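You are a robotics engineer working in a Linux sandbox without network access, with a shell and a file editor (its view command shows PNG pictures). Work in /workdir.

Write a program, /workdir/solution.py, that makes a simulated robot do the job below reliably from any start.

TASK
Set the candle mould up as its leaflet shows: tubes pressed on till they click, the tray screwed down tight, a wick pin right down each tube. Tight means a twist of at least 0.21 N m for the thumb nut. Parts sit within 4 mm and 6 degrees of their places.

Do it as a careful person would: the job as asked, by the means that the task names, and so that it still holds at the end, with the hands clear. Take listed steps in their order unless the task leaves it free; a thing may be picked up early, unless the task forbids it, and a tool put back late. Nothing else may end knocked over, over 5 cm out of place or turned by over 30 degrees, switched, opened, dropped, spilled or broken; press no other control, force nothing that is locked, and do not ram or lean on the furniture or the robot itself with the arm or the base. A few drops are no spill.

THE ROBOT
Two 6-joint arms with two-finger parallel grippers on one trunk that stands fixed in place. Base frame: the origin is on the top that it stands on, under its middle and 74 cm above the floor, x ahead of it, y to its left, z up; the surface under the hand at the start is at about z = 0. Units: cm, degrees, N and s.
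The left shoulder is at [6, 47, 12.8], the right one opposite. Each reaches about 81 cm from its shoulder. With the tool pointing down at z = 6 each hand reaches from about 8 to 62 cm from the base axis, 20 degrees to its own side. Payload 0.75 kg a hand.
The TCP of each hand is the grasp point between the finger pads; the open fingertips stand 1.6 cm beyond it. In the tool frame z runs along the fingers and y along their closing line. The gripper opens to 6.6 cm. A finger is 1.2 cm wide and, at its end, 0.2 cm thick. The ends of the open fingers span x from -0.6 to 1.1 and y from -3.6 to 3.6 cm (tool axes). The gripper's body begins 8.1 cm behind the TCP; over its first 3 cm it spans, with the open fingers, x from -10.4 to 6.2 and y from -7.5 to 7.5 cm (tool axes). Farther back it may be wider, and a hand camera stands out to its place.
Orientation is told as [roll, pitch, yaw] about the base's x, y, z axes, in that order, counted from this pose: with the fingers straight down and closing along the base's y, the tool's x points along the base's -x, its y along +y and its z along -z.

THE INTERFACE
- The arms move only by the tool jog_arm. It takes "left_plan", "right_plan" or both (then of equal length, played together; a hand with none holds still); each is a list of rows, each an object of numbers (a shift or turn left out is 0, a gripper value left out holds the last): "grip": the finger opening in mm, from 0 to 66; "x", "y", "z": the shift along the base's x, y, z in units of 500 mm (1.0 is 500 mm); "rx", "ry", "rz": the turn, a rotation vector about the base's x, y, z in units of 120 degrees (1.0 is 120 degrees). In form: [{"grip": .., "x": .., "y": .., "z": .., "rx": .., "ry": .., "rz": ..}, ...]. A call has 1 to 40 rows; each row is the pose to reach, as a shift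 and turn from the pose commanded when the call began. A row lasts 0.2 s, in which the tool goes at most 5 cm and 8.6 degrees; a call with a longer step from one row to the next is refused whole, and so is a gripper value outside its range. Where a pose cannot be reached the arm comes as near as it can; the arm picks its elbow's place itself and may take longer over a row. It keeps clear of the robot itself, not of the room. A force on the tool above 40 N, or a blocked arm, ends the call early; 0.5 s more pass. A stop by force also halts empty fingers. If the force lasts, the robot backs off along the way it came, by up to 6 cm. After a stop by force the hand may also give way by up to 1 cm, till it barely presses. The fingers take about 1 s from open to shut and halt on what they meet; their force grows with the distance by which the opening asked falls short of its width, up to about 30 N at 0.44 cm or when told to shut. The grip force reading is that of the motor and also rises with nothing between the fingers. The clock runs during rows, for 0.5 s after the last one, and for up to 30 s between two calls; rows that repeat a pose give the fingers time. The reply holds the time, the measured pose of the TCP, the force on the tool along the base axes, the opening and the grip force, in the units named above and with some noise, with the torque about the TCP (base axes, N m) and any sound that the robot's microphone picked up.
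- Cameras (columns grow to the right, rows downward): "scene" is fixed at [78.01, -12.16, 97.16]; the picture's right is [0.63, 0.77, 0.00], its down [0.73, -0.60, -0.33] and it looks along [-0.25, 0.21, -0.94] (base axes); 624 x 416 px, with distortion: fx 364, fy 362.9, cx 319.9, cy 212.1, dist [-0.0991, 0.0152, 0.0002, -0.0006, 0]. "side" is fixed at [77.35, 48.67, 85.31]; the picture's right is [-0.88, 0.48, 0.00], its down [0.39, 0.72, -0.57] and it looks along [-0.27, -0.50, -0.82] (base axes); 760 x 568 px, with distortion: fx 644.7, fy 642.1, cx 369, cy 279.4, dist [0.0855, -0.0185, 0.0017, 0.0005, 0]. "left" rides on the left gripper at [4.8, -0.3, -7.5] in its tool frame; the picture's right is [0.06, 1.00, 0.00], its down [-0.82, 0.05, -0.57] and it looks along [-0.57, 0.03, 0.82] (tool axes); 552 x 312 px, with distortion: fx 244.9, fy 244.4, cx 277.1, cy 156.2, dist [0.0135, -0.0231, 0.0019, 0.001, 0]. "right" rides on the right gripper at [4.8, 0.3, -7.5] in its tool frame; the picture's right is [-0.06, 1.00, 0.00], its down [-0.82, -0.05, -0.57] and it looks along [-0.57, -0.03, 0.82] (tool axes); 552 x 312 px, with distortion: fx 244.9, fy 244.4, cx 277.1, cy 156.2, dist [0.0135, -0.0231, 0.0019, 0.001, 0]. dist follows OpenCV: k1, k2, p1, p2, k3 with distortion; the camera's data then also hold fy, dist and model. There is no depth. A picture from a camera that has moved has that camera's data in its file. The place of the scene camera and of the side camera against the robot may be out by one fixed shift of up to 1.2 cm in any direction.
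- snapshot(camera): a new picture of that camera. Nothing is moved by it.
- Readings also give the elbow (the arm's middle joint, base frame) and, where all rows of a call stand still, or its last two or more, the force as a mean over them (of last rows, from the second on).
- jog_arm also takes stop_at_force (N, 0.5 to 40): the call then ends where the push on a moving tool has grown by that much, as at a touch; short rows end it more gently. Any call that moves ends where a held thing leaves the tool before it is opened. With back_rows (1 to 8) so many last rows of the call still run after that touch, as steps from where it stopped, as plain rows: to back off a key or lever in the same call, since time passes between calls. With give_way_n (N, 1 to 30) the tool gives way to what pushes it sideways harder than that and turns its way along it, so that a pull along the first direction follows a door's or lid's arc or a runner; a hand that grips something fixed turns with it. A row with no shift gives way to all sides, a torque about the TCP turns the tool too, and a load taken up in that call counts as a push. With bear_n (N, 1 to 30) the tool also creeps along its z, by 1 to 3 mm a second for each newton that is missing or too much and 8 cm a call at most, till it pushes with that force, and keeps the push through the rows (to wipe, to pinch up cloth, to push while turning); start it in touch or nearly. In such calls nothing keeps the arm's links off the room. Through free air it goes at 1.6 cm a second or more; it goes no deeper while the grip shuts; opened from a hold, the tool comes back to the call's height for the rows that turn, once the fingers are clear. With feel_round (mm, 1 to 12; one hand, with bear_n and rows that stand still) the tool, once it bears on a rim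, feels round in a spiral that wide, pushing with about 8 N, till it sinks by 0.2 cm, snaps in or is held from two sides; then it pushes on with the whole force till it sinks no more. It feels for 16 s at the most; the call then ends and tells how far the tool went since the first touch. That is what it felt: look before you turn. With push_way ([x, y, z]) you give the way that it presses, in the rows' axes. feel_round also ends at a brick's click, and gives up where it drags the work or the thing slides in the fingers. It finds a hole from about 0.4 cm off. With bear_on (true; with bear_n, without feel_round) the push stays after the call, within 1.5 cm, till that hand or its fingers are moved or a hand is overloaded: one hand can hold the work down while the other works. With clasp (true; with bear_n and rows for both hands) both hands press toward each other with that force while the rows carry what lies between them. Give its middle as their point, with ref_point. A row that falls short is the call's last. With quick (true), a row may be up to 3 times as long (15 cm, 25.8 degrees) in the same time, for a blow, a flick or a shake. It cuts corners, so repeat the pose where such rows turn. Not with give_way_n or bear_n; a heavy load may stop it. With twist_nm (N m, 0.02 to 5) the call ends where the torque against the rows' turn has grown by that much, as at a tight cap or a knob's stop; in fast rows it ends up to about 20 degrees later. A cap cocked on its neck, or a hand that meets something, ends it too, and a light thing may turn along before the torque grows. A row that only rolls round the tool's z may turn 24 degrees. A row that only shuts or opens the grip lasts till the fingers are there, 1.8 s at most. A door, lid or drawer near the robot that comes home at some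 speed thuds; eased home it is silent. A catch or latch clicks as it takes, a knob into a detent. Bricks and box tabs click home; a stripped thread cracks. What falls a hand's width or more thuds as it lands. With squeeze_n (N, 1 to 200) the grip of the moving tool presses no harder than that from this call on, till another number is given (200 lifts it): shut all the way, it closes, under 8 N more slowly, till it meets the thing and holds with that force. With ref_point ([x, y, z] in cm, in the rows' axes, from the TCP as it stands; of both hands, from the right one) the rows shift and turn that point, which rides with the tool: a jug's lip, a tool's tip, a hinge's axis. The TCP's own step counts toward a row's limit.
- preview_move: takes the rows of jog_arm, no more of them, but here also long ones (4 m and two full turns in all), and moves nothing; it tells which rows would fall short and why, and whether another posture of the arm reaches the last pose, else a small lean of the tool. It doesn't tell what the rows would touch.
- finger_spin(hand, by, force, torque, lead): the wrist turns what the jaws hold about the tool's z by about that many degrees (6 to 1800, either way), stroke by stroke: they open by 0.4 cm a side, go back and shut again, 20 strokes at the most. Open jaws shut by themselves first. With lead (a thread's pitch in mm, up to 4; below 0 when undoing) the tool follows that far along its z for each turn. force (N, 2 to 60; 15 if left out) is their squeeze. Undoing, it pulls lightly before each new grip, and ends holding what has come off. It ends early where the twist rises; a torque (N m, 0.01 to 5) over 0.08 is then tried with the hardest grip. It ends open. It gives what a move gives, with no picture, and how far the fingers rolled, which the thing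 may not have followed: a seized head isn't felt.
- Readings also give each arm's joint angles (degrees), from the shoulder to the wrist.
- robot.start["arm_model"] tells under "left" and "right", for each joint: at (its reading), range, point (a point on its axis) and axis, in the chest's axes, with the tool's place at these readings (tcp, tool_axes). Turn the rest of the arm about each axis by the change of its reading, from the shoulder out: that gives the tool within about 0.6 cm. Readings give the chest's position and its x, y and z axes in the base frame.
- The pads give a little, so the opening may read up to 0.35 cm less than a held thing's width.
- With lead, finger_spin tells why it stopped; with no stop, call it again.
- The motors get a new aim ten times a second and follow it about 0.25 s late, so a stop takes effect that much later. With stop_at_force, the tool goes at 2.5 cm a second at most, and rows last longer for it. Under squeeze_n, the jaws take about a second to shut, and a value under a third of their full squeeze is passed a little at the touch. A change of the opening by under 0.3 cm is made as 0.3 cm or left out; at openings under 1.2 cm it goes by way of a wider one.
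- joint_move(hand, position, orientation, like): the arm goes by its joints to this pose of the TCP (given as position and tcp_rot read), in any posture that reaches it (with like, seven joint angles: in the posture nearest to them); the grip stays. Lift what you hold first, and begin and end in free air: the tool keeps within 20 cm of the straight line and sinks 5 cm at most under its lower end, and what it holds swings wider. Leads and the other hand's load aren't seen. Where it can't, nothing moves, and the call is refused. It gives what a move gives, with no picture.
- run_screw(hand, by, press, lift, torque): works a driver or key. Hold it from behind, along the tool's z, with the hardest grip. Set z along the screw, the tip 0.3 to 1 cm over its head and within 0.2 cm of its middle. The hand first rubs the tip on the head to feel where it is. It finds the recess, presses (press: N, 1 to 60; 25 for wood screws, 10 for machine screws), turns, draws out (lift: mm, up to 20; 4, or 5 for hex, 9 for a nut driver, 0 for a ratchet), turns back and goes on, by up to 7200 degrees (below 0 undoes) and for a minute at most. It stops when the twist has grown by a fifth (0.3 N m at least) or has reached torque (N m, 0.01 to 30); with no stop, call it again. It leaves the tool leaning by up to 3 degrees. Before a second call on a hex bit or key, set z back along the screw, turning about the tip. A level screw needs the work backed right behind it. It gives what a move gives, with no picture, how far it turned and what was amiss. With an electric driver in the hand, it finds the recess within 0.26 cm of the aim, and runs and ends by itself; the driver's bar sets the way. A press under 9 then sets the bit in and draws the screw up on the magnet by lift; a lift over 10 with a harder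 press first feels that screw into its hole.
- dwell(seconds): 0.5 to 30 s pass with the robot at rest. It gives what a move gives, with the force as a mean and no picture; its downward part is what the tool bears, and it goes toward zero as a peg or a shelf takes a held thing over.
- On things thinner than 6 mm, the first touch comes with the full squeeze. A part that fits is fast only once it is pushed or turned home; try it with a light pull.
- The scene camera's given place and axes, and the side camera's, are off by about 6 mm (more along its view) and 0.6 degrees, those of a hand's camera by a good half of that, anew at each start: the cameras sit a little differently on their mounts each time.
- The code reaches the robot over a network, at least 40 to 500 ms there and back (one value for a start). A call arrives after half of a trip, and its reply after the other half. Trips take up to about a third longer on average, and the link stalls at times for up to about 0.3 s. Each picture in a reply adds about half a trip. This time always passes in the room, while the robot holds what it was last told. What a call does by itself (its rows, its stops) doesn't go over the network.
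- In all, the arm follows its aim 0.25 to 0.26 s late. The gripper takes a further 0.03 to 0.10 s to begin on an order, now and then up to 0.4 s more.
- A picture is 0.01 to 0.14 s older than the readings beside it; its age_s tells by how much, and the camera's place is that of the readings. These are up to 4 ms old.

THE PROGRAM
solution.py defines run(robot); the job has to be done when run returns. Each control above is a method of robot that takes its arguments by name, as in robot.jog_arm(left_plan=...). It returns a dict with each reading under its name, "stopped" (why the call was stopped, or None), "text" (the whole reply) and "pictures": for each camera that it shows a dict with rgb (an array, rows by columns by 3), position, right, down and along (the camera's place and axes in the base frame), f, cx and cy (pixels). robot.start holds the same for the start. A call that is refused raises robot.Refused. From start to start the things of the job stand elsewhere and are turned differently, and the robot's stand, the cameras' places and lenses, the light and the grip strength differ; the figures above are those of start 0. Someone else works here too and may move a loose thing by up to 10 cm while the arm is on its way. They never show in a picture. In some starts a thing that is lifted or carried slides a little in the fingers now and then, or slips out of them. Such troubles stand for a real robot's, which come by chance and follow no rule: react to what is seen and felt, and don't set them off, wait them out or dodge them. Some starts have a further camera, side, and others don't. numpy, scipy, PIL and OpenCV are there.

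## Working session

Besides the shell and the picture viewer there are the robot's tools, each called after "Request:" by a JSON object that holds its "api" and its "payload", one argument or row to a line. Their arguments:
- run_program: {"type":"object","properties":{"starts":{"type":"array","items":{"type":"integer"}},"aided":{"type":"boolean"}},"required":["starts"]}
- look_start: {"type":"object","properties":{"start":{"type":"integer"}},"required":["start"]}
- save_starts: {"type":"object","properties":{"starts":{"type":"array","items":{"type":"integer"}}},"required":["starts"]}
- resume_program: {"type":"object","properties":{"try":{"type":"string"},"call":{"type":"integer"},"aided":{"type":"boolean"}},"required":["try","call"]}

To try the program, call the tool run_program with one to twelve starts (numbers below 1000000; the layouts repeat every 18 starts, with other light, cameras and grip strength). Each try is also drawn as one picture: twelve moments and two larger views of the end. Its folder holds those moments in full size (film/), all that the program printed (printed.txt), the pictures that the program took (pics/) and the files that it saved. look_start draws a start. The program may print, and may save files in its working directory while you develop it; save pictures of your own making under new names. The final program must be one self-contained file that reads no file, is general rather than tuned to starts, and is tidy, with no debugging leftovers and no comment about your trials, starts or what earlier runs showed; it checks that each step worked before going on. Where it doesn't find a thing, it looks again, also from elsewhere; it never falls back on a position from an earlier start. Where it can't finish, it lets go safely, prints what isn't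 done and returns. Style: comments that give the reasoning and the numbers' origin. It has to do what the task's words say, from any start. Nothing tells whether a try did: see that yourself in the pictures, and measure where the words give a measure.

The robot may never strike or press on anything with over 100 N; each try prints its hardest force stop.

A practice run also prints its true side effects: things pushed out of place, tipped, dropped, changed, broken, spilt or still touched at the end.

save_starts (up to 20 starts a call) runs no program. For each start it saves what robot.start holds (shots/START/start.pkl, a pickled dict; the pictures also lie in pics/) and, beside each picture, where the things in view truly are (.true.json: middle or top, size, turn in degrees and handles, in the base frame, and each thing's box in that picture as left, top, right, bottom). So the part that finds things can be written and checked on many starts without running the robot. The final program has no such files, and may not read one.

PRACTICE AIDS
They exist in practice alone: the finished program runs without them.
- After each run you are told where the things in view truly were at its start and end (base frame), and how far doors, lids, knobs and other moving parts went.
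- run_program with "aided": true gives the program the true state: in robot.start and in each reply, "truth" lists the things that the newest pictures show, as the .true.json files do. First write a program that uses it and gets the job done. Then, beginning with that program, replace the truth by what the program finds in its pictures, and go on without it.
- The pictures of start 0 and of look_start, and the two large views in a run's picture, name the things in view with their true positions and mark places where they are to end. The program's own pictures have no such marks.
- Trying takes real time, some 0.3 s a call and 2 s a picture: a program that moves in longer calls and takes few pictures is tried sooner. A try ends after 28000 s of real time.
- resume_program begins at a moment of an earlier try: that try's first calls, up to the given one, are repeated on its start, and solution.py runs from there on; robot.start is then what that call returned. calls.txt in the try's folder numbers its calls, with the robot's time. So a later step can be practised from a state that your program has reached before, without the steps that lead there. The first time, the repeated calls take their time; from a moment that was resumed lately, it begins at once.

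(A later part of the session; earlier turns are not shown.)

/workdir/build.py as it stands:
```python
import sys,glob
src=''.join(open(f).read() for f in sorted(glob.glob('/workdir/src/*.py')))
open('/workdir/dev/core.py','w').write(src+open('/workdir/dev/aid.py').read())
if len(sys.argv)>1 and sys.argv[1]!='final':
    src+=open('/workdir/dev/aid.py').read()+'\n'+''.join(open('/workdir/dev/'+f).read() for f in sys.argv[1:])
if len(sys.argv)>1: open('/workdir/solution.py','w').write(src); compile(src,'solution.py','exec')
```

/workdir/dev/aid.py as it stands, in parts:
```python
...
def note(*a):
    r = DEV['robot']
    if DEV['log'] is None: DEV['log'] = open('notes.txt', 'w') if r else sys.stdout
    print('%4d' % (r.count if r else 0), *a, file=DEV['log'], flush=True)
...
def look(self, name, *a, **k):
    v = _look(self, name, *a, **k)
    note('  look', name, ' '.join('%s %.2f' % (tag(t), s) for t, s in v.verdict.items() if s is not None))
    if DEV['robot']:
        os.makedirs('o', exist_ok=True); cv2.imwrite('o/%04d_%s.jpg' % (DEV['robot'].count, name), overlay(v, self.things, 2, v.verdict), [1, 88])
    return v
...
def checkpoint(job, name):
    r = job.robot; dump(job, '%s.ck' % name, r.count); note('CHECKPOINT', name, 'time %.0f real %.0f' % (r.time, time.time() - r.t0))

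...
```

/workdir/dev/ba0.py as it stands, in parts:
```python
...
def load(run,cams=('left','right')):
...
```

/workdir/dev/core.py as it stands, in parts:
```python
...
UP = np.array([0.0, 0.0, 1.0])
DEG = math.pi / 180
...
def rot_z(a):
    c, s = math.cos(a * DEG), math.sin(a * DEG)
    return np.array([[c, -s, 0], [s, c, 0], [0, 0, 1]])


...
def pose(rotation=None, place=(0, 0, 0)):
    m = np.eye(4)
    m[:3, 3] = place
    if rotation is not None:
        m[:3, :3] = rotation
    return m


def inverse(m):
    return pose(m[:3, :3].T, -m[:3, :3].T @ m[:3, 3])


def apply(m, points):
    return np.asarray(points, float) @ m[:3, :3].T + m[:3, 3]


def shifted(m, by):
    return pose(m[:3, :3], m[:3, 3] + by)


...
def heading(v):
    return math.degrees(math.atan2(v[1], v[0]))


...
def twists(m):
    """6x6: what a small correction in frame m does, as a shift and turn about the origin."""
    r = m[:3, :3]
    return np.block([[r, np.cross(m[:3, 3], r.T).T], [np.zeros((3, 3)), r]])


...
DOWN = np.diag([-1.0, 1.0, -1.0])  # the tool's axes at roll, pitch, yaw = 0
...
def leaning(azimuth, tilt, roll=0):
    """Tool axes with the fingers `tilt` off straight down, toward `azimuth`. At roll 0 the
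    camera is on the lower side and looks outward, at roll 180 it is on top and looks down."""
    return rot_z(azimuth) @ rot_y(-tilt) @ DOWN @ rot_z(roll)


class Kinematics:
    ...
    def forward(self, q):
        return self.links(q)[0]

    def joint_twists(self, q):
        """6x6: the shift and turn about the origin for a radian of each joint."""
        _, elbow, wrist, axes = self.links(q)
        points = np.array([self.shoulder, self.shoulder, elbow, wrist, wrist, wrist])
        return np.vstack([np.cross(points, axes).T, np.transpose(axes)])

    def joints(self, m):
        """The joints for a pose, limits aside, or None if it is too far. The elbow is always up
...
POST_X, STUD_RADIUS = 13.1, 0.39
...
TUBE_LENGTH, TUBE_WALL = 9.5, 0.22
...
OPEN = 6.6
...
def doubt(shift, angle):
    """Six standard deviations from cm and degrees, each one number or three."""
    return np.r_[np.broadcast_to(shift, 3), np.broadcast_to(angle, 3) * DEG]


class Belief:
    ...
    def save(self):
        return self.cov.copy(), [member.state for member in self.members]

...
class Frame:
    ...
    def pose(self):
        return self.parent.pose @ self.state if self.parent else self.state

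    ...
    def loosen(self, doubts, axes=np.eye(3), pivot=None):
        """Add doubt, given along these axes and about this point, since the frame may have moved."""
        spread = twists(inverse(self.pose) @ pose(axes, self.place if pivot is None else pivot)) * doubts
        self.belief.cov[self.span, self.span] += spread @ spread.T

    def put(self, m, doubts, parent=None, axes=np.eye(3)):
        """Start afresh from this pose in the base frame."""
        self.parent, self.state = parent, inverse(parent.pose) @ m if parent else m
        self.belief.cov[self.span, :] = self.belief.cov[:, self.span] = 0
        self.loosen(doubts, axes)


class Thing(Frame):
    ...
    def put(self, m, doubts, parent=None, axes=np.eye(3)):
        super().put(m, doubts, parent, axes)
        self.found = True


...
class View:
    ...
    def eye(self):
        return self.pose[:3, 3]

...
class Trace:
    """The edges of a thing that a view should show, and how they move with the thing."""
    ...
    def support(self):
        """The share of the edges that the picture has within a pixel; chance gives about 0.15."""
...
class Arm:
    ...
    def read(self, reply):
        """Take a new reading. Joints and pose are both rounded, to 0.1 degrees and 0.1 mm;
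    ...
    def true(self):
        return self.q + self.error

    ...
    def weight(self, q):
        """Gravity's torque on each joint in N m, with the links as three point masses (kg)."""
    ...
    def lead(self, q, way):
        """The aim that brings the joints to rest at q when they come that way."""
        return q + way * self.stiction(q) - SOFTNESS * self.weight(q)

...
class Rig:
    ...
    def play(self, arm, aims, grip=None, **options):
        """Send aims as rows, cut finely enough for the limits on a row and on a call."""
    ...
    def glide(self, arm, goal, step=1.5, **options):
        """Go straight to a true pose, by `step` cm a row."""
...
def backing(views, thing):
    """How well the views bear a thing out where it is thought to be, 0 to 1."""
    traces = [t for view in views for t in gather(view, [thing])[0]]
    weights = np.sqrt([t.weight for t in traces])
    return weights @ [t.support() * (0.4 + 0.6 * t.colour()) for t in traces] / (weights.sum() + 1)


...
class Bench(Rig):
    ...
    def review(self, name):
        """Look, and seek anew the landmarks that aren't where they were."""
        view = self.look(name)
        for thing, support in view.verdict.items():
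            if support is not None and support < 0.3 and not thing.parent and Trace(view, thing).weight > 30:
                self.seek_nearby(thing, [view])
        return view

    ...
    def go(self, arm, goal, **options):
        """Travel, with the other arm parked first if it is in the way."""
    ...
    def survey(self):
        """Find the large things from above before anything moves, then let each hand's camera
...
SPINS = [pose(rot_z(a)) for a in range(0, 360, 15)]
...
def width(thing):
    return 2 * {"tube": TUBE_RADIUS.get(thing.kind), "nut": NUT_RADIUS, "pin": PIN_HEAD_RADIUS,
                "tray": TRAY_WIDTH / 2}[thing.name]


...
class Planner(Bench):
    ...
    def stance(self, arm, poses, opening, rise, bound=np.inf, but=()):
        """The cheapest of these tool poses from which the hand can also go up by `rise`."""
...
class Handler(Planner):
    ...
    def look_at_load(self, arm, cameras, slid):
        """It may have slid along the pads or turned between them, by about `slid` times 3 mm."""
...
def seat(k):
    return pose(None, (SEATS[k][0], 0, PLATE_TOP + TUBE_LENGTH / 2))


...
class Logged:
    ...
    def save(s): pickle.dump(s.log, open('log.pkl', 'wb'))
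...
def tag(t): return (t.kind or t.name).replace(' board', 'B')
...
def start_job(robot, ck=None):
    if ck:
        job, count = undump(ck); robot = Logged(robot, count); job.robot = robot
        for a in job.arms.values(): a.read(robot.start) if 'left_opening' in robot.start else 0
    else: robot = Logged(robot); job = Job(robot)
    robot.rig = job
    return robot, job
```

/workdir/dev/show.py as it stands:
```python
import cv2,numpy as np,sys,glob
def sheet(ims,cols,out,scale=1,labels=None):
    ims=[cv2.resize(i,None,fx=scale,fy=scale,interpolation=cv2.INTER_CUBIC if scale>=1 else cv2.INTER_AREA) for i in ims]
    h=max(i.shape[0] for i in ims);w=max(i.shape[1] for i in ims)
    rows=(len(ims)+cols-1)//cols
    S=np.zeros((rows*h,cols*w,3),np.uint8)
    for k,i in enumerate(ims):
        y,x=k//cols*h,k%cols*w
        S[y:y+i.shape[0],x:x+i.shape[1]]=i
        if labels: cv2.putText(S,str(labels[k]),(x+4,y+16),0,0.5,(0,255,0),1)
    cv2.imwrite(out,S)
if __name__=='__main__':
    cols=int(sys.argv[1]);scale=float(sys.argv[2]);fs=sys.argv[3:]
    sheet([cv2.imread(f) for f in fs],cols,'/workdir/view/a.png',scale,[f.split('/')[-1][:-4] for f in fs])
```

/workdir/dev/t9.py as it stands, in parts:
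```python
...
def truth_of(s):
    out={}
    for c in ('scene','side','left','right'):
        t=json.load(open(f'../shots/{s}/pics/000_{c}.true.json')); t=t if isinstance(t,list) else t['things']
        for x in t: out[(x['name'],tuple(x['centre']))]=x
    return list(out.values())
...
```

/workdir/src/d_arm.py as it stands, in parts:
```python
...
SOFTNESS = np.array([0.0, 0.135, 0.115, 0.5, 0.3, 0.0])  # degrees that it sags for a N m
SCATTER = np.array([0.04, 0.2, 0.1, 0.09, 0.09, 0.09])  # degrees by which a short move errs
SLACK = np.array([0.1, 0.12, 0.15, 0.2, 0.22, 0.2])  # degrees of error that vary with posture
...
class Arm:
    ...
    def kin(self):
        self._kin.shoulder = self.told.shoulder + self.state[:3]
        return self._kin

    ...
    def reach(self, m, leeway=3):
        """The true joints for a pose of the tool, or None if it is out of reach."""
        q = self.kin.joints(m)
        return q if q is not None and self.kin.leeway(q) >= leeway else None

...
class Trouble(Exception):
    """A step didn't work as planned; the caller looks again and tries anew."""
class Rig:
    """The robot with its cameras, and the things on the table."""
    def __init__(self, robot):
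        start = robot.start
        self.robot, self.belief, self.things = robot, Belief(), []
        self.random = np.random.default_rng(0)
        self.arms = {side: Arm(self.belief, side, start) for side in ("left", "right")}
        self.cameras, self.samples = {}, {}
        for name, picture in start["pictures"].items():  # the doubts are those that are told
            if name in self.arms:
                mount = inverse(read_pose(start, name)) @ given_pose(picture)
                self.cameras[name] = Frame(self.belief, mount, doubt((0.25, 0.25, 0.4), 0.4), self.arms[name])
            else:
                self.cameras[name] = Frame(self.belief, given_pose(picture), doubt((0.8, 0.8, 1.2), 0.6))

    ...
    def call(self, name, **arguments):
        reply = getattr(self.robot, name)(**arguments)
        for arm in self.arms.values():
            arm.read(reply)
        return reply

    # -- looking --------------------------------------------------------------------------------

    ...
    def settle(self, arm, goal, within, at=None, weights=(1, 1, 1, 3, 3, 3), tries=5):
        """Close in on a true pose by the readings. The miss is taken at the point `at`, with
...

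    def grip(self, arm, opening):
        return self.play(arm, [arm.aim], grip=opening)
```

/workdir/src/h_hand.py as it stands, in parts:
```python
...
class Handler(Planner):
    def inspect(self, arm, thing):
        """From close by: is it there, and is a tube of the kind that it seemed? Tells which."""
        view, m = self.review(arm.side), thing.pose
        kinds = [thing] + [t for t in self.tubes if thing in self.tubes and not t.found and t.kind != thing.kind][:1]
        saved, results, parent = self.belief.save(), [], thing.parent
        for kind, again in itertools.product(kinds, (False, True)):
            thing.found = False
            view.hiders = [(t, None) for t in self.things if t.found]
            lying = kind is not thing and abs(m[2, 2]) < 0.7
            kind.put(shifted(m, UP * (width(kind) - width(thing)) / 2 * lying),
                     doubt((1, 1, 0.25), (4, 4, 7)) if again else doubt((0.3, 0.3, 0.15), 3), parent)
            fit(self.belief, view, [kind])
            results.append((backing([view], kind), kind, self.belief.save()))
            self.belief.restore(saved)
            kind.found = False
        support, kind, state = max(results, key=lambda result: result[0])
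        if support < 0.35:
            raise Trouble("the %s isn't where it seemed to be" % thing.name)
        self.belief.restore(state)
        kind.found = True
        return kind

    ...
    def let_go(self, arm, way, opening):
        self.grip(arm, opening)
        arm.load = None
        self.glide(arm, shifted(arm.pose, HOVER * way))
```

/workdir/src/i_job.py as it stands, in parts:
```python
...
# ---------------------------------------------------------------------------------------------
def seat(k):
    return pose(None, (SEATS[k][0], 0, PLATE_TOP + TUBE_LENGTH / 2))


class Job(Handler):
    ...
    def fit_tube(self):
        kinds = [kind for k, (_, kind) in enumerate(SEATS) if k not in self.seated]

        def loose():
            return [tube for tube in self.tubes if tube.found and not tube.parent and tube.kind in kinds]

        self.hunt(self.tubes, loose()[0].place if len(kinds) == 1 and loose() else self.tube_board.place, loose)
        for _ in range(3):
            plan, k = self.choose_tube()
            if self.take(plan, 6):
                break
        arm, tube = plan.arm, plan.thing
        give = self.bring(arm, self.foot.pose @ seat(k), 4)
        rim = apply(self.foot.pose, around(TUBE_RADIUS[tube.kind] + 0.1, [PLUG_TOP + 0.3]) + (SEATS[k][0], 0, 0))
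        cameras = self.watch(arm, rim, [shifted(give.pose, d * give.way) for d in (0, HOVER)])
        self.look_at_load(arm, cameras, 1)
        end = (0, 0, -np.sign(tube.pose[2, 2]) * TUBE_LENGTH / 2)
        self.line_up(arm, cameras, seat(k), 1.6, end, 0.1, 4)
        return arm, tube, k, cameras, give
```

View /workdir/view/a.png

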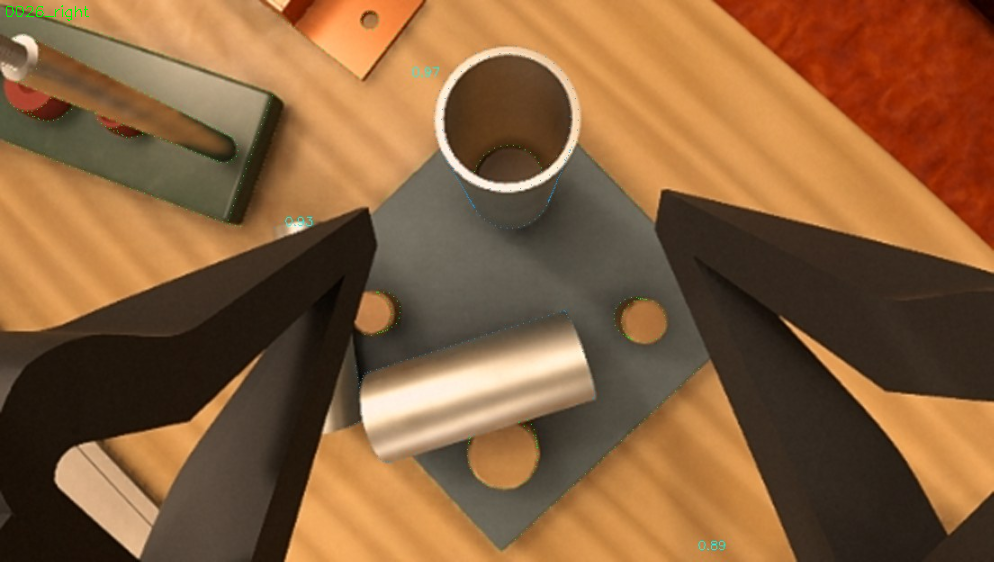

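Request:
{"api": "resume_program", "payload": {
  "try": "016_start1",
  "call": 53
}}

```text
start 1: the program ran to its end; ended at 122 s after 9 calls; force stops 0; side effects: taper tube2 is still touched; taper tube2 does not stay where it was left; picture: runs/017_start1/film.png
truly, at the start (base frame, cm): candle mould foot middle [44.1, 5.7, 6.6], turned 87.0 degrees; pouring tray middle [61.6, 6.2, 0.8], turned 90.0 degrees; wick pin middle [46.2, 27.0, 6.9], turned 86.0 degrees; wick pin middle [46.5, 31.4, 6.9], turned 86.0 degrees; wick pin middle [46.8, 35.8, 6.9], turned 86.0 degrees; wick pin middle [47.1, 40.2, 6.9], turned 86.0 degrees; slim mould tube middle [56.5, -25.0, 2.3], turned 62.0 degrees; stout mould tube middle [69.6, -21.2, 2.1], turned 167.0 degrees; stout mould tube middle [48.8, -31.4, 2.9], turned -46.0 degrees; slim mould tube middle [48.9, -12.0, 1.4], turned 74.0 degrees; thumb nut middle [50.7, 26.4, 1.7], turned 50.0 degrees; thumb nut middle [60.4, 37.5, 1.2], turned -39.0 degrees; candle mould leaflet middle [22.6, 10.7, 13.3], turned 98.0 degrees; tube board middle [51.1, -23.9, 1.3], turned 82.0 degrees; wick pin board middle [51.2, 33.2, 2.7], turned 86.0 degrees
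truly, at the end (base frame, cm): candle mould foot middle [44.1, 5.7, 6.6], turned 87.0 degrees; pouring tray middle [61.6, 6.2, 0.8], turned 90.0 degrees; wick pin middle [46.2, 27.0, 6.9], turned 86.0 degrees; wick pin middle [46.5, 31.4, 6.9], turned 86.0 degrees; wick pin middle [46.8, 35.8, 6.9], turned 86.0 degrees; wick pin middle [47.1, 40.2, 6.9], turned 86.0 degrees; slim mould tube middle [56.5, -25.0, 2.3], turned 62.0 degrees; stout mould tube middle [69.6, -21.2, 2.1], turned 167.0 degrees; stout mould tube middle [44.6, 9.6, 6.7], turned -123.0 degrees; slim mould tube middle [48.9, -12.0, 1.4], turned 74.0 degrees; thumb nut middle [50.7, 26.4, 1.7], turned 50.0 degrees; thumb nut middle [60.4, 37.5, 1.2], turned -39.0 degrees; candle mould leaflet middle [22.6, 10.7, 13.3], turned 98.0 degrees; wick pin board middle [51.2, 33.2, 2.7], turned 86.0 degrees; tube board middle [51.1, -23.9, 1.3], turned 82.0 degrees
REL stout [-0.04  0.    0.52] tilt [ 0.62 -0.62]
{'stopped': None, 'time': 117.3, 'right_position': [45.25, 8.14, 10.29], 'right_tcp_rot': [8.1, -52.3, 61.5], 'right_contact_force': [0.8, 0.7, 23.5], 'right_mean force': [6.88, 6.94, 13.47], 'right_ft_torque': [-0.2, 0.18, 0.22], 'right_opening': 3.92, 'right_gripper_force': 32.4, 'right_joint angles': [49.4, 40.9, 0.0, 66.9, 40.7, 27.6, -45.1]}
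REL stout [ 0.61 -0.13  0.37] tilt [ 7.1  -1.72]
{'stopped': None, 'time': 121.1, 'right_position': [45.57, 8.73, 10.0], 'right_tcp_rot': [7.3, -55.2, 62.0], 'right_contact_force': [-0.9, -0.4, 30.4], 'right_mean force': [-1.39, -1.55, 27.92], 'right_ft_torque': [0.0, 0.02, 0.2], 'right_opening': 3.92, 'right_gripper_force': 33.0, 'right_joint angles': [49.6, 41.7, 0.0, 67.5, 46.6, 24.3, -51.4]}
REL stout [ 1.14 -0.24  0.49] tilt [12.6  -2.98]
```

```bash
cd /workdir/dev; cat > t24.py <<'E'
from core import *
s=pickle.load(open('../shots/0/start.pkl','rb'))
np.set_printoptions(precision=3)
for side in ('right','left'):
  X=[];Y=[];G=[];Q=[]
  for d in sys.argv[1:]:
    log=pickle.load(open(d+'/log.pkl','rb')); a=Arm(Belief(),side,s)
    es=[e for e in log[1:]]
    for e,n in zip(es,es[1:]):
        if not e[2] or n[3][side][-1] or e[2]['stopped'] or e[0]!='jog_arm': continue
        if side+'_plan' not in e[1] and np.random.rand()<.8: continue
        a.read(e[2]); m=a.told.forward(a.q); J=twists(pose(place=-m[:3,3]))@a.told.joint_twists(a.q)
        Y.append(J[:3].T@a.force/100+J[3:].T@a.torque); X.append(n[3][side][0]-a.q); G.append(a.weight(a.q)); Q.append(a.q)
  X,Y,G,Q=map(np.array,(X,Y,G,Q)); print(side,len(X))
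  for j in range(6):
    A=np.c_[X[:,j],G[:,j],np.ones(len(X))]; c=np.linalg.lstsq(A,Y[:,j],rcond=None)[0]; r=Y[:,j]-A@c
    A2=np.c_[Y[:,j],G[:,j],np.ones(len(X))]; c2=np.linalg.lstsq(A2,X[:,j],rcond=None)[0]
    print(j+1,'Nm/deg, per weight, const',c,'res %.3f'%r.std(),'sd tau %.2f sd x %.2f'%(Y[:,j].std(),X[:,j].std()),'| deg/Nm',c2,'res %.3f'%(X[:,j]-A2@c2).std())
E
python3 t24.py ../runs/015_start0 ../runs/016_start0 ../runs/016_start1 ../runs/016_start5 ../runs/011_start0 ../runs/011_start12 ../runs/012_start0
```

```text
right 230
1 Nm/deg, per weight, const [-1.     0.     0.038] res 0.742 sd tau 0.75 sd x 0.13 | deg/Nm [-0.028  0.    -0.013] res 0.124
2 Nm/deg, per weight, const [-0.35   0.116 -0.813] res 1.577 sd tau 1.63 sd x 0.78 | deg/Nm [-0.073 -0.125 -0.303] res 0.719
3 Nm/deg, per weight, const [-5.867 -1.216  2.79 ] res 2.568 sd tau 3.24 sd x 0.34 | deg/Nm [-0.064 -0.219  0.526] res 0.267
4 Nm/deg, per weight, const [-0.294  0.369  0.014] res 0.233 sd tau 0.26 sd x 0.26 | deg/Nm [-0.263 -0.488  0.033] res 0.220
5 Nm/deg, per weight, const [-0.325 -0.622 -0.102] res 2.251 sd tau 2.25 sd x 0.25 | deg/Nm [-0.004 -0.387  0.019] res 0.242
6 Nm/deg, per weight, const [-0.039 -0.     0.   ] res 0.046 sd tau 0.05 sd x 0.27 | deg/Nm [-1.284 -0.    -0.029] res 0.263
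left 81
1 Nm/deg, per weight, const [0.147 0.    0.371] res 0.810 sd tau 0.81 sd x 0.26 | deg/Nm [ 0.015  0.    -0.076] res 0.263
2 Nm/deg, per weight, const [-0.555 -0.034 -0.074] res 0.930 sd tau 0.97 sd x 0.43 | deg/Nm [-0.107  0.014 -0.83 ] res 0.409
3 Nm/deg, per weight, const [-4.53   1.693 -9.428] res 1.211 sd tau 2.10 sd x 0.38 | deg/Nm [-0.147  0.333 -1.91 ] res 0.218
4 Nm/deg, per weight, const [-0.082  0.416  0.107] res 0.309 sd tau 0.33 sd x 0.32 | deg/Nm [-0.058 -0.69  -0.003] res 0.262
5 Nm/deg, per weight, const [ 1.218 -1.291  0.096] res 1.362 sd tau 1.50 sd x 0.29 | deg/Nm [ 0.029 -0.647  0.153] res 0.211
6 Nm/deg, per weight, const [-0.041 -0.     0.007] res 0.039 sd tau 0.04 sd x 0.37 | deg/Nm [-3.116  0.    -0.001] res 0.342
```

```bash
cd /workdir; cat > dev/q3.py <<'E'
def rel(job, thing, target):
    m = inverse(target) @ inverse(job.foot.pose) @ thing.pose
    return 'REL %s %s tilt %s' % (tag(thing), m[:3, 3], m[:2, 2] * np.sign(m[2, 2]) / DEG)
GIVE = np.array([1.33, 0.216, 0.252, 5.5, 1.54, 5.5])
def run(robot):
    robot, job = start_job(robot, '/workdir/runs/016_start%d/hover.ck' % 1)
    try:
        arm, tube, k, cameras, give = job.tmp
        job.glide(arm, shifted(arm.pose, -.7 * UP), step=.4); job.look_at_load(arm, cameras, .3); print(rel(job, tube, seat(k)))
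        goal, extra = arm.told.forward(arm.q), np.zeros(6)
        for push in (3, 6, 10, 14, 18, 22, 26, 30, 30, 33, 15, 0):
            m = arm.told.forward(arm.q); goal[2, 3] = m[2, 3]; q = arm.told.joints(goal)
            J = twists(pose(place=-m[:3, 3])) @ arm.told.joint_twists(arm.q); tau = -J[2] * push / 100
            extra += .6 * (q - arm.q)
            aim = arm.lead(q, 0) + extra + GIVE * tau
            r = job.play(arm, [aim] * 5); m = arm.told.forward(arm.q)
            print(push, r['stopped'], 'F', np.array(r['right_mean force']), 'd', m[:3, 3] - goal[:3, 3], 'q-q*', arm.q - q, 'tau', tau, [k for k in r if not k.startswith(('left', 'right', 'chest', 'time', 'text', 'stopped', 'pictures'))])
            if push in (14, 26, 33, 0): job.foot.loosen(doubt((.1, .1, 0), (0, 0, .3))); arm.belief.cov[arm.span.stop-6:arm.span.stop, arm.span.stop-6:arm.span.stop] += np.eye(6) * .25; job.look_at_load(arm, cameras, 1); print('    ', rel(job, tube, seat(k)), arm.state[9:])
    except Exception: traceback.print_exc()
    finally: robot.save()
E
python3 build.py q3.py
```

```text
(no output)
```

Request:
{"api": "resume_program", "payload": {
  "try": "016_start1",
  "call": 53
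}}

```text
start 1: the program ran to its end; ended at 130 s after 16 calls; force stops 1, the hardest at 52 N; side effects: taper tube2 is still touched; picture: runs/018_start1/film.png
truly, at the start (base frame, cm): candle mould foot middle [44.1, 5.7, 6.6], turned 87.0 degrees; pouring tray middle [61.6, 6.2, 0.8], turned 90.0 degrees; wick pin middle [46.2, 27.0, 6.9], turned 86.0 degrees; wick pin middle [46.5, 31.4, 6.9], turned 86.0 degrees; wick pin middle [46.8, 35.8, 6.9], turned 86.0 degrees; wick pin middle [47.1, 40.2, 6.9], turned 86.0 degrees; slim mould tube middle [56.5, -25.0, 2.3], turned 62.0 degrees; stout mould tube middle [69.6, -21.2, 2.1], turned 167.0 degrees; stout mould tube middle [48.8, -31.4, 2.9], turned -46.0 degrees; slim mould tube middle [48.9, -12.0, 1.4], turned 74.0 degrees; thumb nut middle [50.7, 26.4, 1.7], turned 50.0 degrees; thumb nut middle [60.4, 37.5, 1.2], turned -39.0 degrees; candle mould leaflet middle [22.6, 10.7, 13.3], turned 98.0 degrees; tube board middle [51.1, -23.9, 1.3], turned 82.0 degrees; wick pin board middle [51.2, 33.2, 2.7], turned 86.0 degrees
truly, at the end (base frame, cm): candle mould foot middle [44.1, 5.7, 6.6], turned 87.0 degrees; pouring tray middle [61.6, 6.2, 0.8], turned 90.0 degrees; wick pin middle [46.2, 27.0, 6.9], turned 86.0 degrees; wick pin middle [46.5, 31.4, 6.9], turned 86.0 degrees; wick pin middle [46.8, 35.8, 6.9], turned 86.0 degrees; wick pin middle [47.1, 40.2, 6.9], turned 86.0 degrees; slim mould tube middle [56.5, -25.0, 2.3], turned 62.0 degrees; stout mould tube middle [69.6, -21.2, 2.1], turned 167.0 degrees; stout mould tube middle [44.2, 8.5, 6.4], turned -123.0 degrees; slim mould tube middle [48.9, -12.0, 1.4], turned 74.0 degrees; thumb nut middle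 [50.7, 26.4, 1.7], turned 50.0 degrees; thumb nut middle [60.4, 37.5, 1.2], turned -39.0 degrees; candle mould leaflet middle [22.6, 10.7, 13.3], turned 98.0 degrees; wick pin board middle [51.2, 33.2, 2.7], turned 86.0 degrees; tube board middle [51.1, -23.9, 1.3], turned 82.0 degrees
REL stout [-0.04  0.01  0.53] tilt [ 0.58 -0.54]
3 None F [4.84 7.67 0.95] d [-0.07 -0.08 -0.23] q-q* [ 0.05  0.01  0.25 -0.32  0.03 -0.38] tau [-0.    2.    1.27 -0.18  0.32  0.  ] []
6 None F [6.68 8.14 7.04] d [-0.1  -0.12 -0.08] q-q* [ 0.09 -0.14  0.13 -0.84  0.31 -0.18] tau [-0.    3.99  2.54 -0.35  0.64 -0.  ] []
10 None F [ 7.3  11.09 11.19] d [-0.12 -0.13 -0.05] q-q* [ 0.13 -0.19  0.13 -1.12  0.37 -0.09] tau [-0.    6.65  4.23 -0.58  1.07 -0.  ] []
14 None F [ 1.36  4.32 13.85] d [-0.15 -0.17 -0.01] q-q* [ 0.16 -0.27  0.1  -1.47  0.55  0.02] tau [-0.    9.31  5.92 -0.8   1.5  -0.  ] []
     REL stout [-0.22  0.06  0.24] tilt [-1.61  0.57] [-0.08  0.21 -0.28  0.27  0.13 -0.17]
18 None F [ 7.64 12.85 18.4 ] d [-0.15 -0.17 -0.02] q-q* [ 0.16 -0.26  0.09 -1.51  0.56  0.1 ] tau [-0.   11.96  7.61 -1.02  1.93 -0.  ] ['heard']
22 None F [ 2.47 10.65 18.86] d [-0.2  -0.25 -0.51] q-q* [ 0.2  -0.05  0.44 -1.7   0.35 -0.15] tau [-0.   14.62  9.3  -1.25  2.36 -0.  ] []
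26 None F [ 4.18  9.14 24.86] d [-0.28 -0.6  -1.  ] q-q* [ 0.11 -0.08  0.99 -2.37  0.72  0.2 ] tau [-0.   17.25 10.94 -1.45  2.76  0.  ] []
     REL stout [0.09 0.06 0.14] tilt [-0.39  0.08] [-0.02  0.31 -0.69 -0.04  0.47  0.35]
30 None F [-2.93  0.01 19.49] d [-0.39 -1.1  -3.74] q-q* [-0.19  1.95  1.68 -1.81  0.62 -0.99] tau [-0.   19.8  12.5  -1.65  3.11 -0.  ] []
Traceback (most recent call last):
  File "solution.py", line 1865, in run
    print(push, r['stopped'], 'F', np.array(r['right_mean force']), 'd', m[:3, 3] - goal[:3, 3], 'q-q*', arm.q - q, 'tau', tau, [k for k in r if not k.startswith(('left', 'right', 'chest', 'time', 'text', 'stopped', 'pictures'))])
                                            ~^^^^^^^^^^^^^^^^^^^^
KeyError: 'right_mean force'
```

```bash
cd /workdir; cat runs/018_start1/notes.txt | cut -c1-250; ls runs/018_start1/o; python3 dev/show.py 2 0.5 runs/018_start1/o/*_left.jpg runs/018_start1/film/$(ls runs/018_start1/film | tail -1)
```

```text
  55   look left foot 0.82 tray 0.92 tubeB 0.79 pinB 0.64 stout 0.75
  56   look right foot 0.65 tray 0.88 pinB 0.90 stout 0.72
  61   look left foot 0.86 tray 0.92 tubeB 0.77 pinB 0.64 stout 0.76
  62   look right foot 0.73 tray 0.91 stout 0.80
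  63   < jog_arm {} heard: snap
  66   look left foot 0.78 tray 0.91 tubeB 0.77 pinB 0.64 stout 0.79
  67   look right foot 0.89 tray 0.87 stout 0.60
  69   < jog_arm {} stops so far: 1, the hardest at 52 N | stopped in row 3 (right hand): the force on the tool passed its limit at 52 N (the readings are from after the stop); the commanded pose is now the measured one
0055_left.jpg
0056_right.jpg
0061_left.jpg
0062_right.jpg
0066_left.jpg
0067_right.jpg
```

View /workdir/view/a.png

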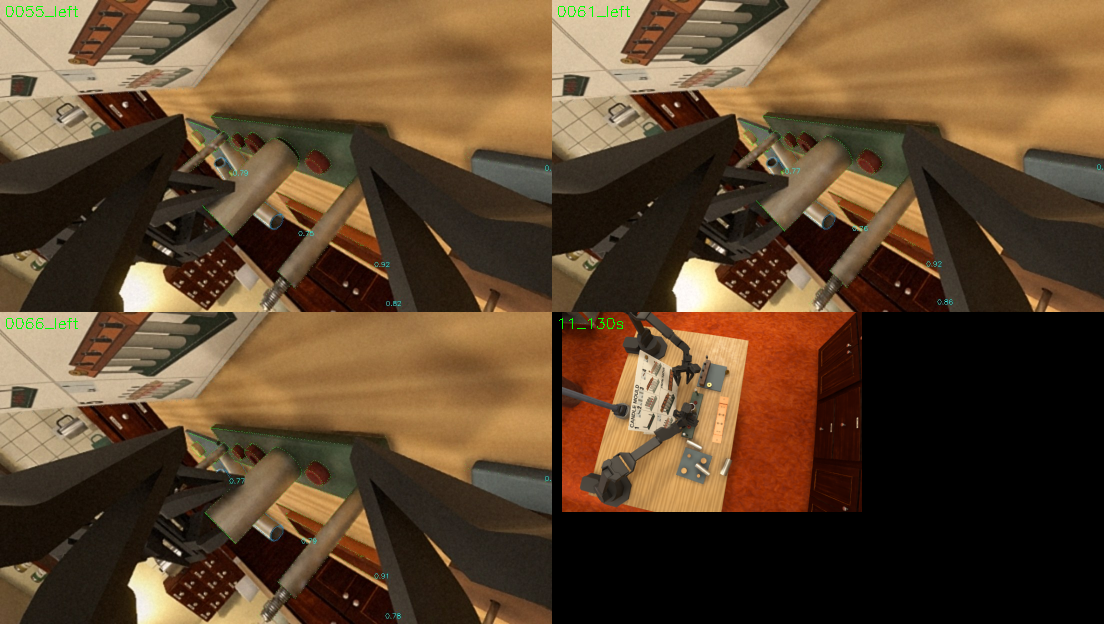

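```bash
cd /workdir; python3 - <<'E'
import json,glob
for f in glob.glob('shots/1/pics/*scene*.true.json'):
    j=json.load(open(f)); 
    for t in (j if isinstance(j,list) else j.get('things',j)): print({k:v for k,v in t.items() if k!='box'})
E
ls start0 start0/pics; python3 dev/crop.py 2>&1 | tail -2; cat dev/crop.py
```

```text
{'name': 'candle mould foot', 'centre': [44.1, 5.7, 6.6], 'size': [29.0, 7.0, 13.1], 'yaw': 87.0, 'tilt': 0, 'foot_top_z': [0.0, 13.1]}
{'name': 'pouring tray', 'centre': [61.6, 6.2, 0.8], 'size': [29.2, 5.4, 1.6], 'yaw': 90.0, 'tilt': 0, 'foot_top_z': [0.0, 1.6]}
{'name': 'wick pin', 'centre': [46.2, 27.0, 6.9], 'size': [1.3, 1.3, 11.9], 'yaw': 86.0, 'tilt': 1, 'foot_top_z': [0.9, 12.8]}
{'name': 'wick pin', 'centre': [46.5, 31.4, 6.9], 'size': [1.3, 1.3, 11.9], 'yaw': 86.0, 'tilt': 1, 'foot_top_z': [0.9, 12.8]}
{'name': 'wick pin', 'centre': [46.8, 35.8, 6.9], 'size': [1.3, 1.3, 11.9], 'yaw': 86.0, 'tilt': 1, 'foot_top_z': [0.9, 12.8]}
{'name': 'wick pin', 'centre': [47.1, 40.2, 6.9], 'size': [1.3, 1.3, 11.9], 'yaw': 86.0, 'tilt': 1, 'foot_top_z': [0.9, 12.8]}
{'name': 'slim mould tube', 'centre': [56.5, -25.0, 2.3], 'size': [2.8, 2.8, 9.5], 'yaw': 62.0, 'tilt': 90, 'foot_top_z': [0.5, 4.1]}
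{'name': 'stout mould tube', 'centre': [69.6, -21.2, 2.1], 'size': [4.1, 4.1, 9.5], 'yaw': 167.0, 'tilt': 90, 'foot_top_z': [-0.8, 5.0]}
{'name': 'stout mould tube', 'centre': [48.8, -31.4, 2.9], 'size': [4.1, 4.1, 9.5], 'yaw': -46.0, 'tilt': 91, 'foot_top_z': [0.3, 5.5]}
{'name': 'slim mould tube', 'centre': [48.9, -12.0, 1.4], 'size': [2.8, 2.8, 9.5], 'yaw': 74.0, 'tilt': 90, 'foot_top_z': [-0.5, 3.4]}
{'name': 'thumb nut', 'centre': [50.7, 26.4, 1.7], 'size': [3.0, 3.0, 1.6], 'yaw': 50.0, 'tilt': 0, 'foot_top_z': [0.9, 2.5]}
{'name': 'thumb nut', 'centre': [60.4, 37.5, 1.2], 'size': [3.0, 3.0, 1.6], 'yaw': -39.0, 'tilt': 39, 'foot_top_z': [-0.7, 3.1]}
{'name': 'candle mould leaflet', 'centre': [22.6, 10.7, 13.3], 'size': [42.0, 19.3, 26.5], 'yaw': 98.0, 'tilt': 0, 'foot_top_z': [0.0, 26.5]}
{'name': 'tube board', 'centre': [51.1, -23.9, 1.3], 'size': [17.0, 17.0, 2.5], 'yaw': 82.0, 'tilt': 0, 'foot_top_z': [0.0, 2.5]}
{'name': 'wick pin board', 'centre': [51.2, 33.2, 2.7], 'size': [18.0, 16.0, 5.4], 'yaw': 86.0, 'tilt': 0, 'foot_top_z': [0.0, 5.4]}
start0:
pics

start0/pics:
000_left.json
000_left.png
000_right.json
000_right.png
000_scene.json
000_scene.png
000_side.json
000_side.png
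             ~~~~~~~~^^^
IndexError: list index out of range
import cv2,sys
sys.path.insert(0,'/workdir/dev')
from show import sheet
# usage: cols scale file:x,y,w,h ...
cols=int(sys.argv[1]);sc=float(sys.argv[2]);ims=[];lab=[]
for a in sys.argv[3:]:
    f,b=a.split(':');x,y,w,h=map(int,b.split(','))
    ims.append(cv2.imread(f)[y:y+h,x:x+w]);lab.append(f.split('/')[-1][:-4]+' '+b)
sheet(ims,cols,'/workdir/view/a.png',sc,lab)
```

```bash
cd /workdir/dev; cat t9.py | head -14; cat > t25.py <<'E'
from core import *
from t9 import truth_of
for s in range(18):
    st=pickle.load(open('../shots/%d/start.pkl'%s,'rb')); T=truth_of(s)
    f=[t for t in T if 'foot' in t['name']][0]; F=pose(rot_z(f['yaw']),(*f['centre'][:2],0)); out='%2d foot %5.1f %5.1f %4d |'%(s,*f['centre'][:2],f['yaw'])
    posts=sorted([apply(F,(x,0,13.9)) for x in (-POST_X,POST_X)],key=lambda p:-p[1])
    for side,p in (('left',posts[0]),('right',posts[1]),('left',posts[1])):
        k=Kinematics(st['arm_model'][side],st['chest position']); az=heading(p-k.shoulder); out+=' '+side[0]
        for tilt in (0,10,20) if p is posts[0] or side=='right' else (0,20,40):
            q=k.joints(pose(leaning(az,tilt),p)); out+=' %3s'%('-' if q is None else int(q[2]))
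        out+=' |'
    for t in T:
        if 'nut' in t['name']:
            k=Kinematics(st['arm_model']['left'],st['chest position']); q=k.joints(pose(DOWN,t['centre'])); out+=' nut %s t%d e%s'%(np.round(t['centre']).astype(int),t['tilt'],'-' if q is None else int(q[2]))
    print(out)
E
python3 t25.py 2>&1 | tail -18
```

```text
from core import *
import json
class R: pass
def truth_of(s):
    out={}
    for c in ('scene','side','left','right'):
        t=json.load(open(f'../shots/{s}/pics/000_{c}.true.json')); t=t if isinstance(t,list) else t['things']
        for x in t: out[(x['name'],tuple(x['centre']))]=x
    return list(out.values())
if __name__=='__main__':
  rng=np.random.default_rng(0); C={}; woods=[]
  for s in range(18):
    r=R(); r.start=pickle.load(open(f'../shots/{s}/start.pkl','rb')); rig=Rig(r); W=truth_world(rig,truth_of(s))
    for t in W['tube']: t.found=False
 0 foot  41.3   5.1   88 | l  78  88  98 | r  54  68  81 | l   -   -  61 | nut [47 24  2] t0 e86 nut [49 37  2] t0 e95
 1 foot  44.1   5.7   87 | l  71  82  93 | r  41  60  74 | l   -   -  57 | nut [51 26  2] t0 e79 nut [60 38  1] t39 e56
 2 foot  43.6  -0.3   82 | l  54  69  81 | r  67  79  90 | l   -   -  32 | nut [48 25  2] t0 e84 nut [57 30  1] t0 e62
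 3 foot  35.0   4.8   95 | l  93 102 111 | r  67  79  90 | l   -  32  70 | nut [44 32  2] t0 e103 nut [48 24  2] t0 e84
 4 foot  45.3   5.4   83 | l  64  77  88 | r  41  60  74 | l   -   -  56 | nut [44 43  1] t0 e110 nut [44 34  1] t0 e107
 5 foot  49.2   1.4  112 | l  60  73  85 | r   -  18  50 | l   -   -   - | nut [57 33  2] t0 e68 nut [63 36  1] t47 e39
 6 foot  44.8   6.0   83 | l  67  79  90 | r  40  59  73 | l   -   -  59 | nut [58 43  1] t48 e70 nut [44 28  1] t12 e98
 7 foot  46.0  -0.7   90 | l  51  66  79 | r  55  70  82 | l   -   -   - | nut [62 21  1] t0 e- nut [51 28  2] t0 e80
 8 foot  54.7   1.1   90 | l   -  37  58 | r   -  24  52 | l   -   -   - | nut [49 35  1] t0 e95 nut [52 28  1] t40 e80
 9 foot  43.4   5.7   75 | l  64  77  88 | r  53  68  80 | l   -  21  67 | nut [52 34  2] t0 e86 nut [62 33  1] t0 e44
10 foot  44.7  -0.6   87 | l  53  68  81 | r  61  74  86 | l   -   -   - | nut [63 20  1] t39 e- nut [44 36  1] t0 e107
11 foot  43.6   5.5   81 | l  68  80  90 | r  49  65  78 | l   -   -  62 | nut [57 33  2] t0 e68 nut [60 25  1] t43 e36
12 foot  44.8   0.1   74 | l  41  60  74 | r  66  79  89 | l   -   -  40 | nut [62 29  2] t0 e35 nut [46 36  1] t42 e103
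13 foot  46.9   5.3   90 | l  64  76  88 | r  19  50  66 | l   -   -  45 | nut [62 29  1] t0 e32 nut [57 38  2] t0 e70
14 foot  44.4   6.8  -91 | l  74  85  95 | r  31  54  69 | l   -   -  59 | nut [51 26  2] t0 e79 nut [56 40  2] t0 e76
15 foot  43.6   6.9  113 | l  87  96 105 | r   -  26  53 | l   -   -  50 | nut [54 41  2] t0 e81 nut [56 28  2] t0 e66
16 foot  44.8   5.1   90 | l  70  81  92 | r  38  58  72 | l   -   -  51 | nut [59 28  2] t0 e49 nut [56 38  2] t0 e74
17 foot  44.4  -3.4   90 | l  47  64  77 | r  67  79  90 | l   -   -   - | nut [59 14  2] t0 e- nut [45 20  1] t0 e86
```

```bash
cd /workdir; python3 - <<'E'
p='src/d_arm.py'; s=open(p).read()
s=s.replace('''SCATTER = np''','''GIVE = np.array([0.6, 0.17, 0.14, 1.6, 0.75, 1.6])  # degrees that it yields to a N m of pressing
SCATTER = np''')
s=s.replace('''        for arm in self.arms.values():
            arm.read(reply)
        return reply
''','''        for arm in self.arms.values():
            arm.read(reply)
        self.clicks += any(sound in str(reply.get("heard")) for sound in ("snap", "click"))
        return reply
''')
s=s.replace("self.random = np.random.default_rng(0)","self.random, self.clicks = np.random.default_rng(0), 0")
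s=s.replace('''    def grip(self, arm, opening):''','''    def press(self, arm, point, pushes, travel):
        """Push straight down at a point of the tool with these forces in turn, till there is a
        click or it has sunk by `travel`. Left to itself, the soft wrist would give way sideways
        and tip the work over; so each joint is told its share, and what still strays is led back."""
        goal, clicks, extra = arm.pose, self.clicks, np.zeros(6)
        for push in [*pushes, 0]:
            sunk = apply(goal, point)[2] - apply(arm.pose, point)[2]
            push *= self.clicks == clicks and sunk < travel and not arm.lost
            q = arm.kin.joints(shifted(goal, -sunk * UP)) - arm.error
            share = -push / 100 * (twists(pose(place=-apply(arm.pose, point))) @ arm.kin.joint_twists(arm.true))[2]
            extra = (extra + 0.6 * (q - arm.q)) * (push > 0)
            self.play(arm, [arm.lead(q, (share / 2).clip(-1, 1)) + GIVE * share + extra] * 4)
            if not push:
                return

    def grip(self, arm, opening):''')
open(p,'w').write(s)

p='src/h_hand.py'; s=open(p).read()
s=s.replace('''            results.append((backing([view], kind), kind, self.belief.save()))''','''            support = Trace(view, kind).support()
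            results.append((backing([view], kind) + support, support, kind, self.belief.save()))''')
s=s.replace('''        support, kind, state = max(results, key=lambda result: result[0])
        if support < 0.35:''','''        _, support, kind, state = max(results, key=lambda result: result[0])
        if support < 0.45:''')
open(p,'w').write(s)

p='src/i_job.py'; s=open(p).read()
s=s.replace('''        return arm, tube, k, cameras, give
''','''        clicks = self.clicks
        self.glide(arm, shifted(arm.pose, -1.0 * UP), step=0.4)
        self.look_at_load(arm, cameras, 0.3)
        self.press(arm, apply(tube.state, (0, 0, 0)), range(4, MOST, 3), 1.5)
        self.let_go(arm, give.way, min(OPEN, width(tube) + 1))
        tube.put(self.foot.pose @ seat(k), doubt((0.1, 0.1, 0.3), 2), self.foot)
        for name in cameras:
            self.look(name, tube)
        rel(self, tube, seat(k))
        self.seated[k] = tube
        if self.clicks == clicks:
            self.press_flat(tube)

    def press_flat(self, tube):
        """The pads slip along steel at about 20 N. For more, the nearly shut fingers are laid
        across the rim: tilted by 70 degrees, their lower edges are level."""
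        top = pose(None, tube.place + UP * TUBE_LENGTH / 2)
        poses = [top @ spin @ pose(leaning(0, 69, 180)) @ pose(None, -FINGER_EDGE) for spin in SPINS]
        stances = {arm: self.stance(arm, [shifted(m, 0.8 * UP) for m in poses], 0.6, 3, but=[tube])
                   for arm in self.arms.values()}
        arm = min(stances, key=lambda arm: stances[arm].cost)
        m = stances[arm].pose
        if m is None:
            raise Trouble("no hand gets onto the tube's rim")
        self.go(arm, arm.reach(shifted(m, 3 * UP), 0), grip=0.6)
        self.review(arm.side)
        self.look(arm.side, tube)
        m = pose(m[:3, :3], tube.place + UP * TUBE_LENGTH / 2) @ pose(None, -FINGER_EDGE)
        self.glide(arm, shifted(m, 0.6 * UP), step=0.8)
        self.settle(arm, shifted(m, 0.6 * UP), 0.1)
        self.glide(arm, m, step=0.4)
        self.press(arm, FINGER_EDGE, range(4, 35, 3), 1.5)
        self.glide(arm, shifted(m, 3 * UP))
''').replace('''def seat(k):''','''FINGER_EDGE = np.array([-1.05, 0, -0.95])  # on the fingers' straight edge, 2.5 cm from the tip
MOST = 9


def seat(k):''')
open(p,'w').write(s)
p='dev/aid.py'; s=open(p).read()
s+='''def rel(job, thing, target):
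    m = inverse(target) @ inverse(job.foot.pose) @ thing.pose
    note('REL', tag(thing), m[:3, 3], 'tilt', m[:2, 2] * np.sign(m[2, 2]) / DEG)
_play = Rig.play
def play(self, arm, aims, *a, **k):
    r = _play(self, arm, aims, *a, **k)
    if sys._getframe(1).f_code.co_name == 'press':
        L = sys._getframe(1).f_locals; note('    push', L['push'], 'F', arm.force, 'd', apply(arm.pose, L['point']) - apply(L['goal'], L['point']), 'q-q*', arm.q - L['q'], 'extra', L['extra'])
    return r
Rig.play = play
'''
open(p,'w').write(s)
E
cat > dev/q2.py <<'E'
def run(robot):
    robot, job = start_job(robot)
    try:
        job.survey(); checkpoint(job, 'survey')
        for k in range(2): job.fit_tube(); checkpoint(job, 'tube%d' % k)
    except Exception: traceback.print_exc()
    finally: robot.save()
E
python3 build.py q2.py
```

```text
(no output)
```

Request:
{"api": "run_program", "payload": {
  "starts": [1,5]
}}

```text
start 1: the program ran to its end; ended at 246 s after 132 calls; force stops 0; side effects: none; picture: runs/019_start1/film.png
truly, at the start (base frame, cm): candle mould foot middle [44.1, 5.7, 6.6], turned 87.0 degrees; pouring tray middle [61.6, 6.2, 0.8], turned 90.0 degrees; wick pin middle [46.2, 27.0, 6.9], turned 86.0 degrees; wick pin middle [46.5, 31.4, 6.9], turned 86.0 degrees; wick pin middle [46.8, 35.8, 6.9], turned 86.0 degrees; wick pin middle [47.1, 40.2, 6.9], turned 86.0 degrees; slim mould tube middle [56.5, -25.0, 2.3], turned 62.0 degrees; stout mould tube middle [69.6, -21.2, 2.1], turned 167.0 degrees; stout mould tube middle [48.8, -31.4, 2.9], turned -46.0 degrees; slim mould tube middle [48.9, -12.0, 1.4], turned 74.0 degrees; thumb nut middle [50.7, 26.4, 1.7], turned 50.0 degrees; thumb nut middle [60.4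, 37.5, 1.2], turned -39.0 degrees; candle mould leaflet middle [22.6, 10.7, 13.3], turned 98.0 degrees; tube board middle [51.1, -23.9, 1.3], turned 82.0 degrees; wick pin board middle [51.2, 33.2, 2.7], turned 86.0 degrees
truly, at the end (base frame, cm): candle mould foot middle [44.1, 5.7, 6.6], turned 87.0 degrees; pouring tray middle [61.6, 6.2, 0.8], turned 90.0 degrees; wick pin middle [46.2, 27.0, 6.9], turned 86.0 degrees; wick pin middle [46.5, 31.4, 6.9], turned 86.0 degrees; wick pin middle [46.8, 35.8, 6.9], turned 86.0 degrees; wick pin middle [47.1, 40.2, 6.9], turned 86.0 degrees; slim mould tube middle [56.5, -25.0, 2.3], turned 62.0 degrees; stout mould tube middle [43.9, 2.9, 6.4], turned 8.0 degrees; stout mould tube middle [44.2, 8.5, 6.4], turned -123.0 degrees; slim mould tube middle [48.9, -12.0, 1.4], turned 74.0 degrees; thumb nut middle [50.7, 26.4, 1.7], turned 50.0 degrees; thumb nut middle [60.4, 37.5, 1.2], turned -39.0 degrees; candle mould leaflet middle [22.6, 10.7, 13.3], turned 98.0 degrees; tube board middle [51.1, -23.9, 1.3], turned 82.0 degrees; wick pin board middle [51.2, 33.2, 2.7], turned 86.0 degrees

start 5: the program ran to its end; ended at 237 s after 128 calls; force stops 0; side effects: none; picture: runs/019_start5/film.png
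truly, at the start (base frame, cm): candle mould foot middle [49.2, 1.4, 6.6], turned 112.0 degrees; pouring tray middle [63.1, 1.8, 0.8], turned 94.0 degrees; wick pin middle [49.9, 23.4, 6.9], turned 91.0 degrees; wick pin middle [49.8, 27.8, 6.9], turned 91.0 degrees; wick pin middle [49.7, 32.2, 6.9], turned 91.0 degrees; wick pin middle [49.7, 36.6, 6.9], turned 91.0 degrees; slim mould tube middle [59.4, -49.6, 1.4], turned 71.0 degrees; stout mould tube middle [62.1, -22.7, 5.7], turned 85.0 degrees; stout mould tube middle [54.2, -27.9, 3.0], turned -120.0 degrees; slim mould tube middle [51.0, -20.4, 2.3], turned -40.0 degrees; thumb nut middle [56.7, 33.4, 1.7], turned -16.0 degrees; thumb nut middle [63.0, 35.9, 1.3], turned 34.0 degrees; candle mould leaflet middle [28.4, -1.9, 13.3], turned 88.0 degrees; wick pin board middle [54.3, 30.0, 2.7], turned 91.0 degrees; tube board middle [57.3, -26.8, 1.3], turned 85.0 degrees
truly, at the end (base frame, cm): candle mould foot middle [49.2, 1.4, 6.6], turned 112.0 degrees; pouring tray middle [63.1, 1.8, 0.8], turned 94.0 degrees; wick pin middle [49.9, 23.4, 6.9], turned 91.0 degrees; wick pin middle [49.8, 27.8, 6.9], turned 91.0 degrees; wick pin middle [49.7, 32.2, 6.9], turned 91.0 degrees; wick pin middle [49.7, 36.6, 6.9], turned 91.0 degrees; slim mould tube middle [59.4, -49.6, 1.4], turned 71.0 degrees; stout mould tube middle [50.2, -1.2, 6.4], turned 124.0 degrees; stout mould tube middle [54.5, -27.7, 3.0], turned -121.0 degrees; slim mould tube middle [52.1, -5.9, 6.4], turned -112.0 degrees; thumb nut middle [56.7, 33.4, 1.7], turned -16.0 degrees; thumb nut middle [63.0, 35.9, 1.3], turned 34.0 degrees; tube board middle [57.2, -26.8, 1.3], turned 86.0 degrees; candle mould leaflet middle [28.4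, -1.9, 13.3], turned 88.0 degrees; wick pin board middle [54.3, 30.0, 2.7], turned 91.0 degrees
```

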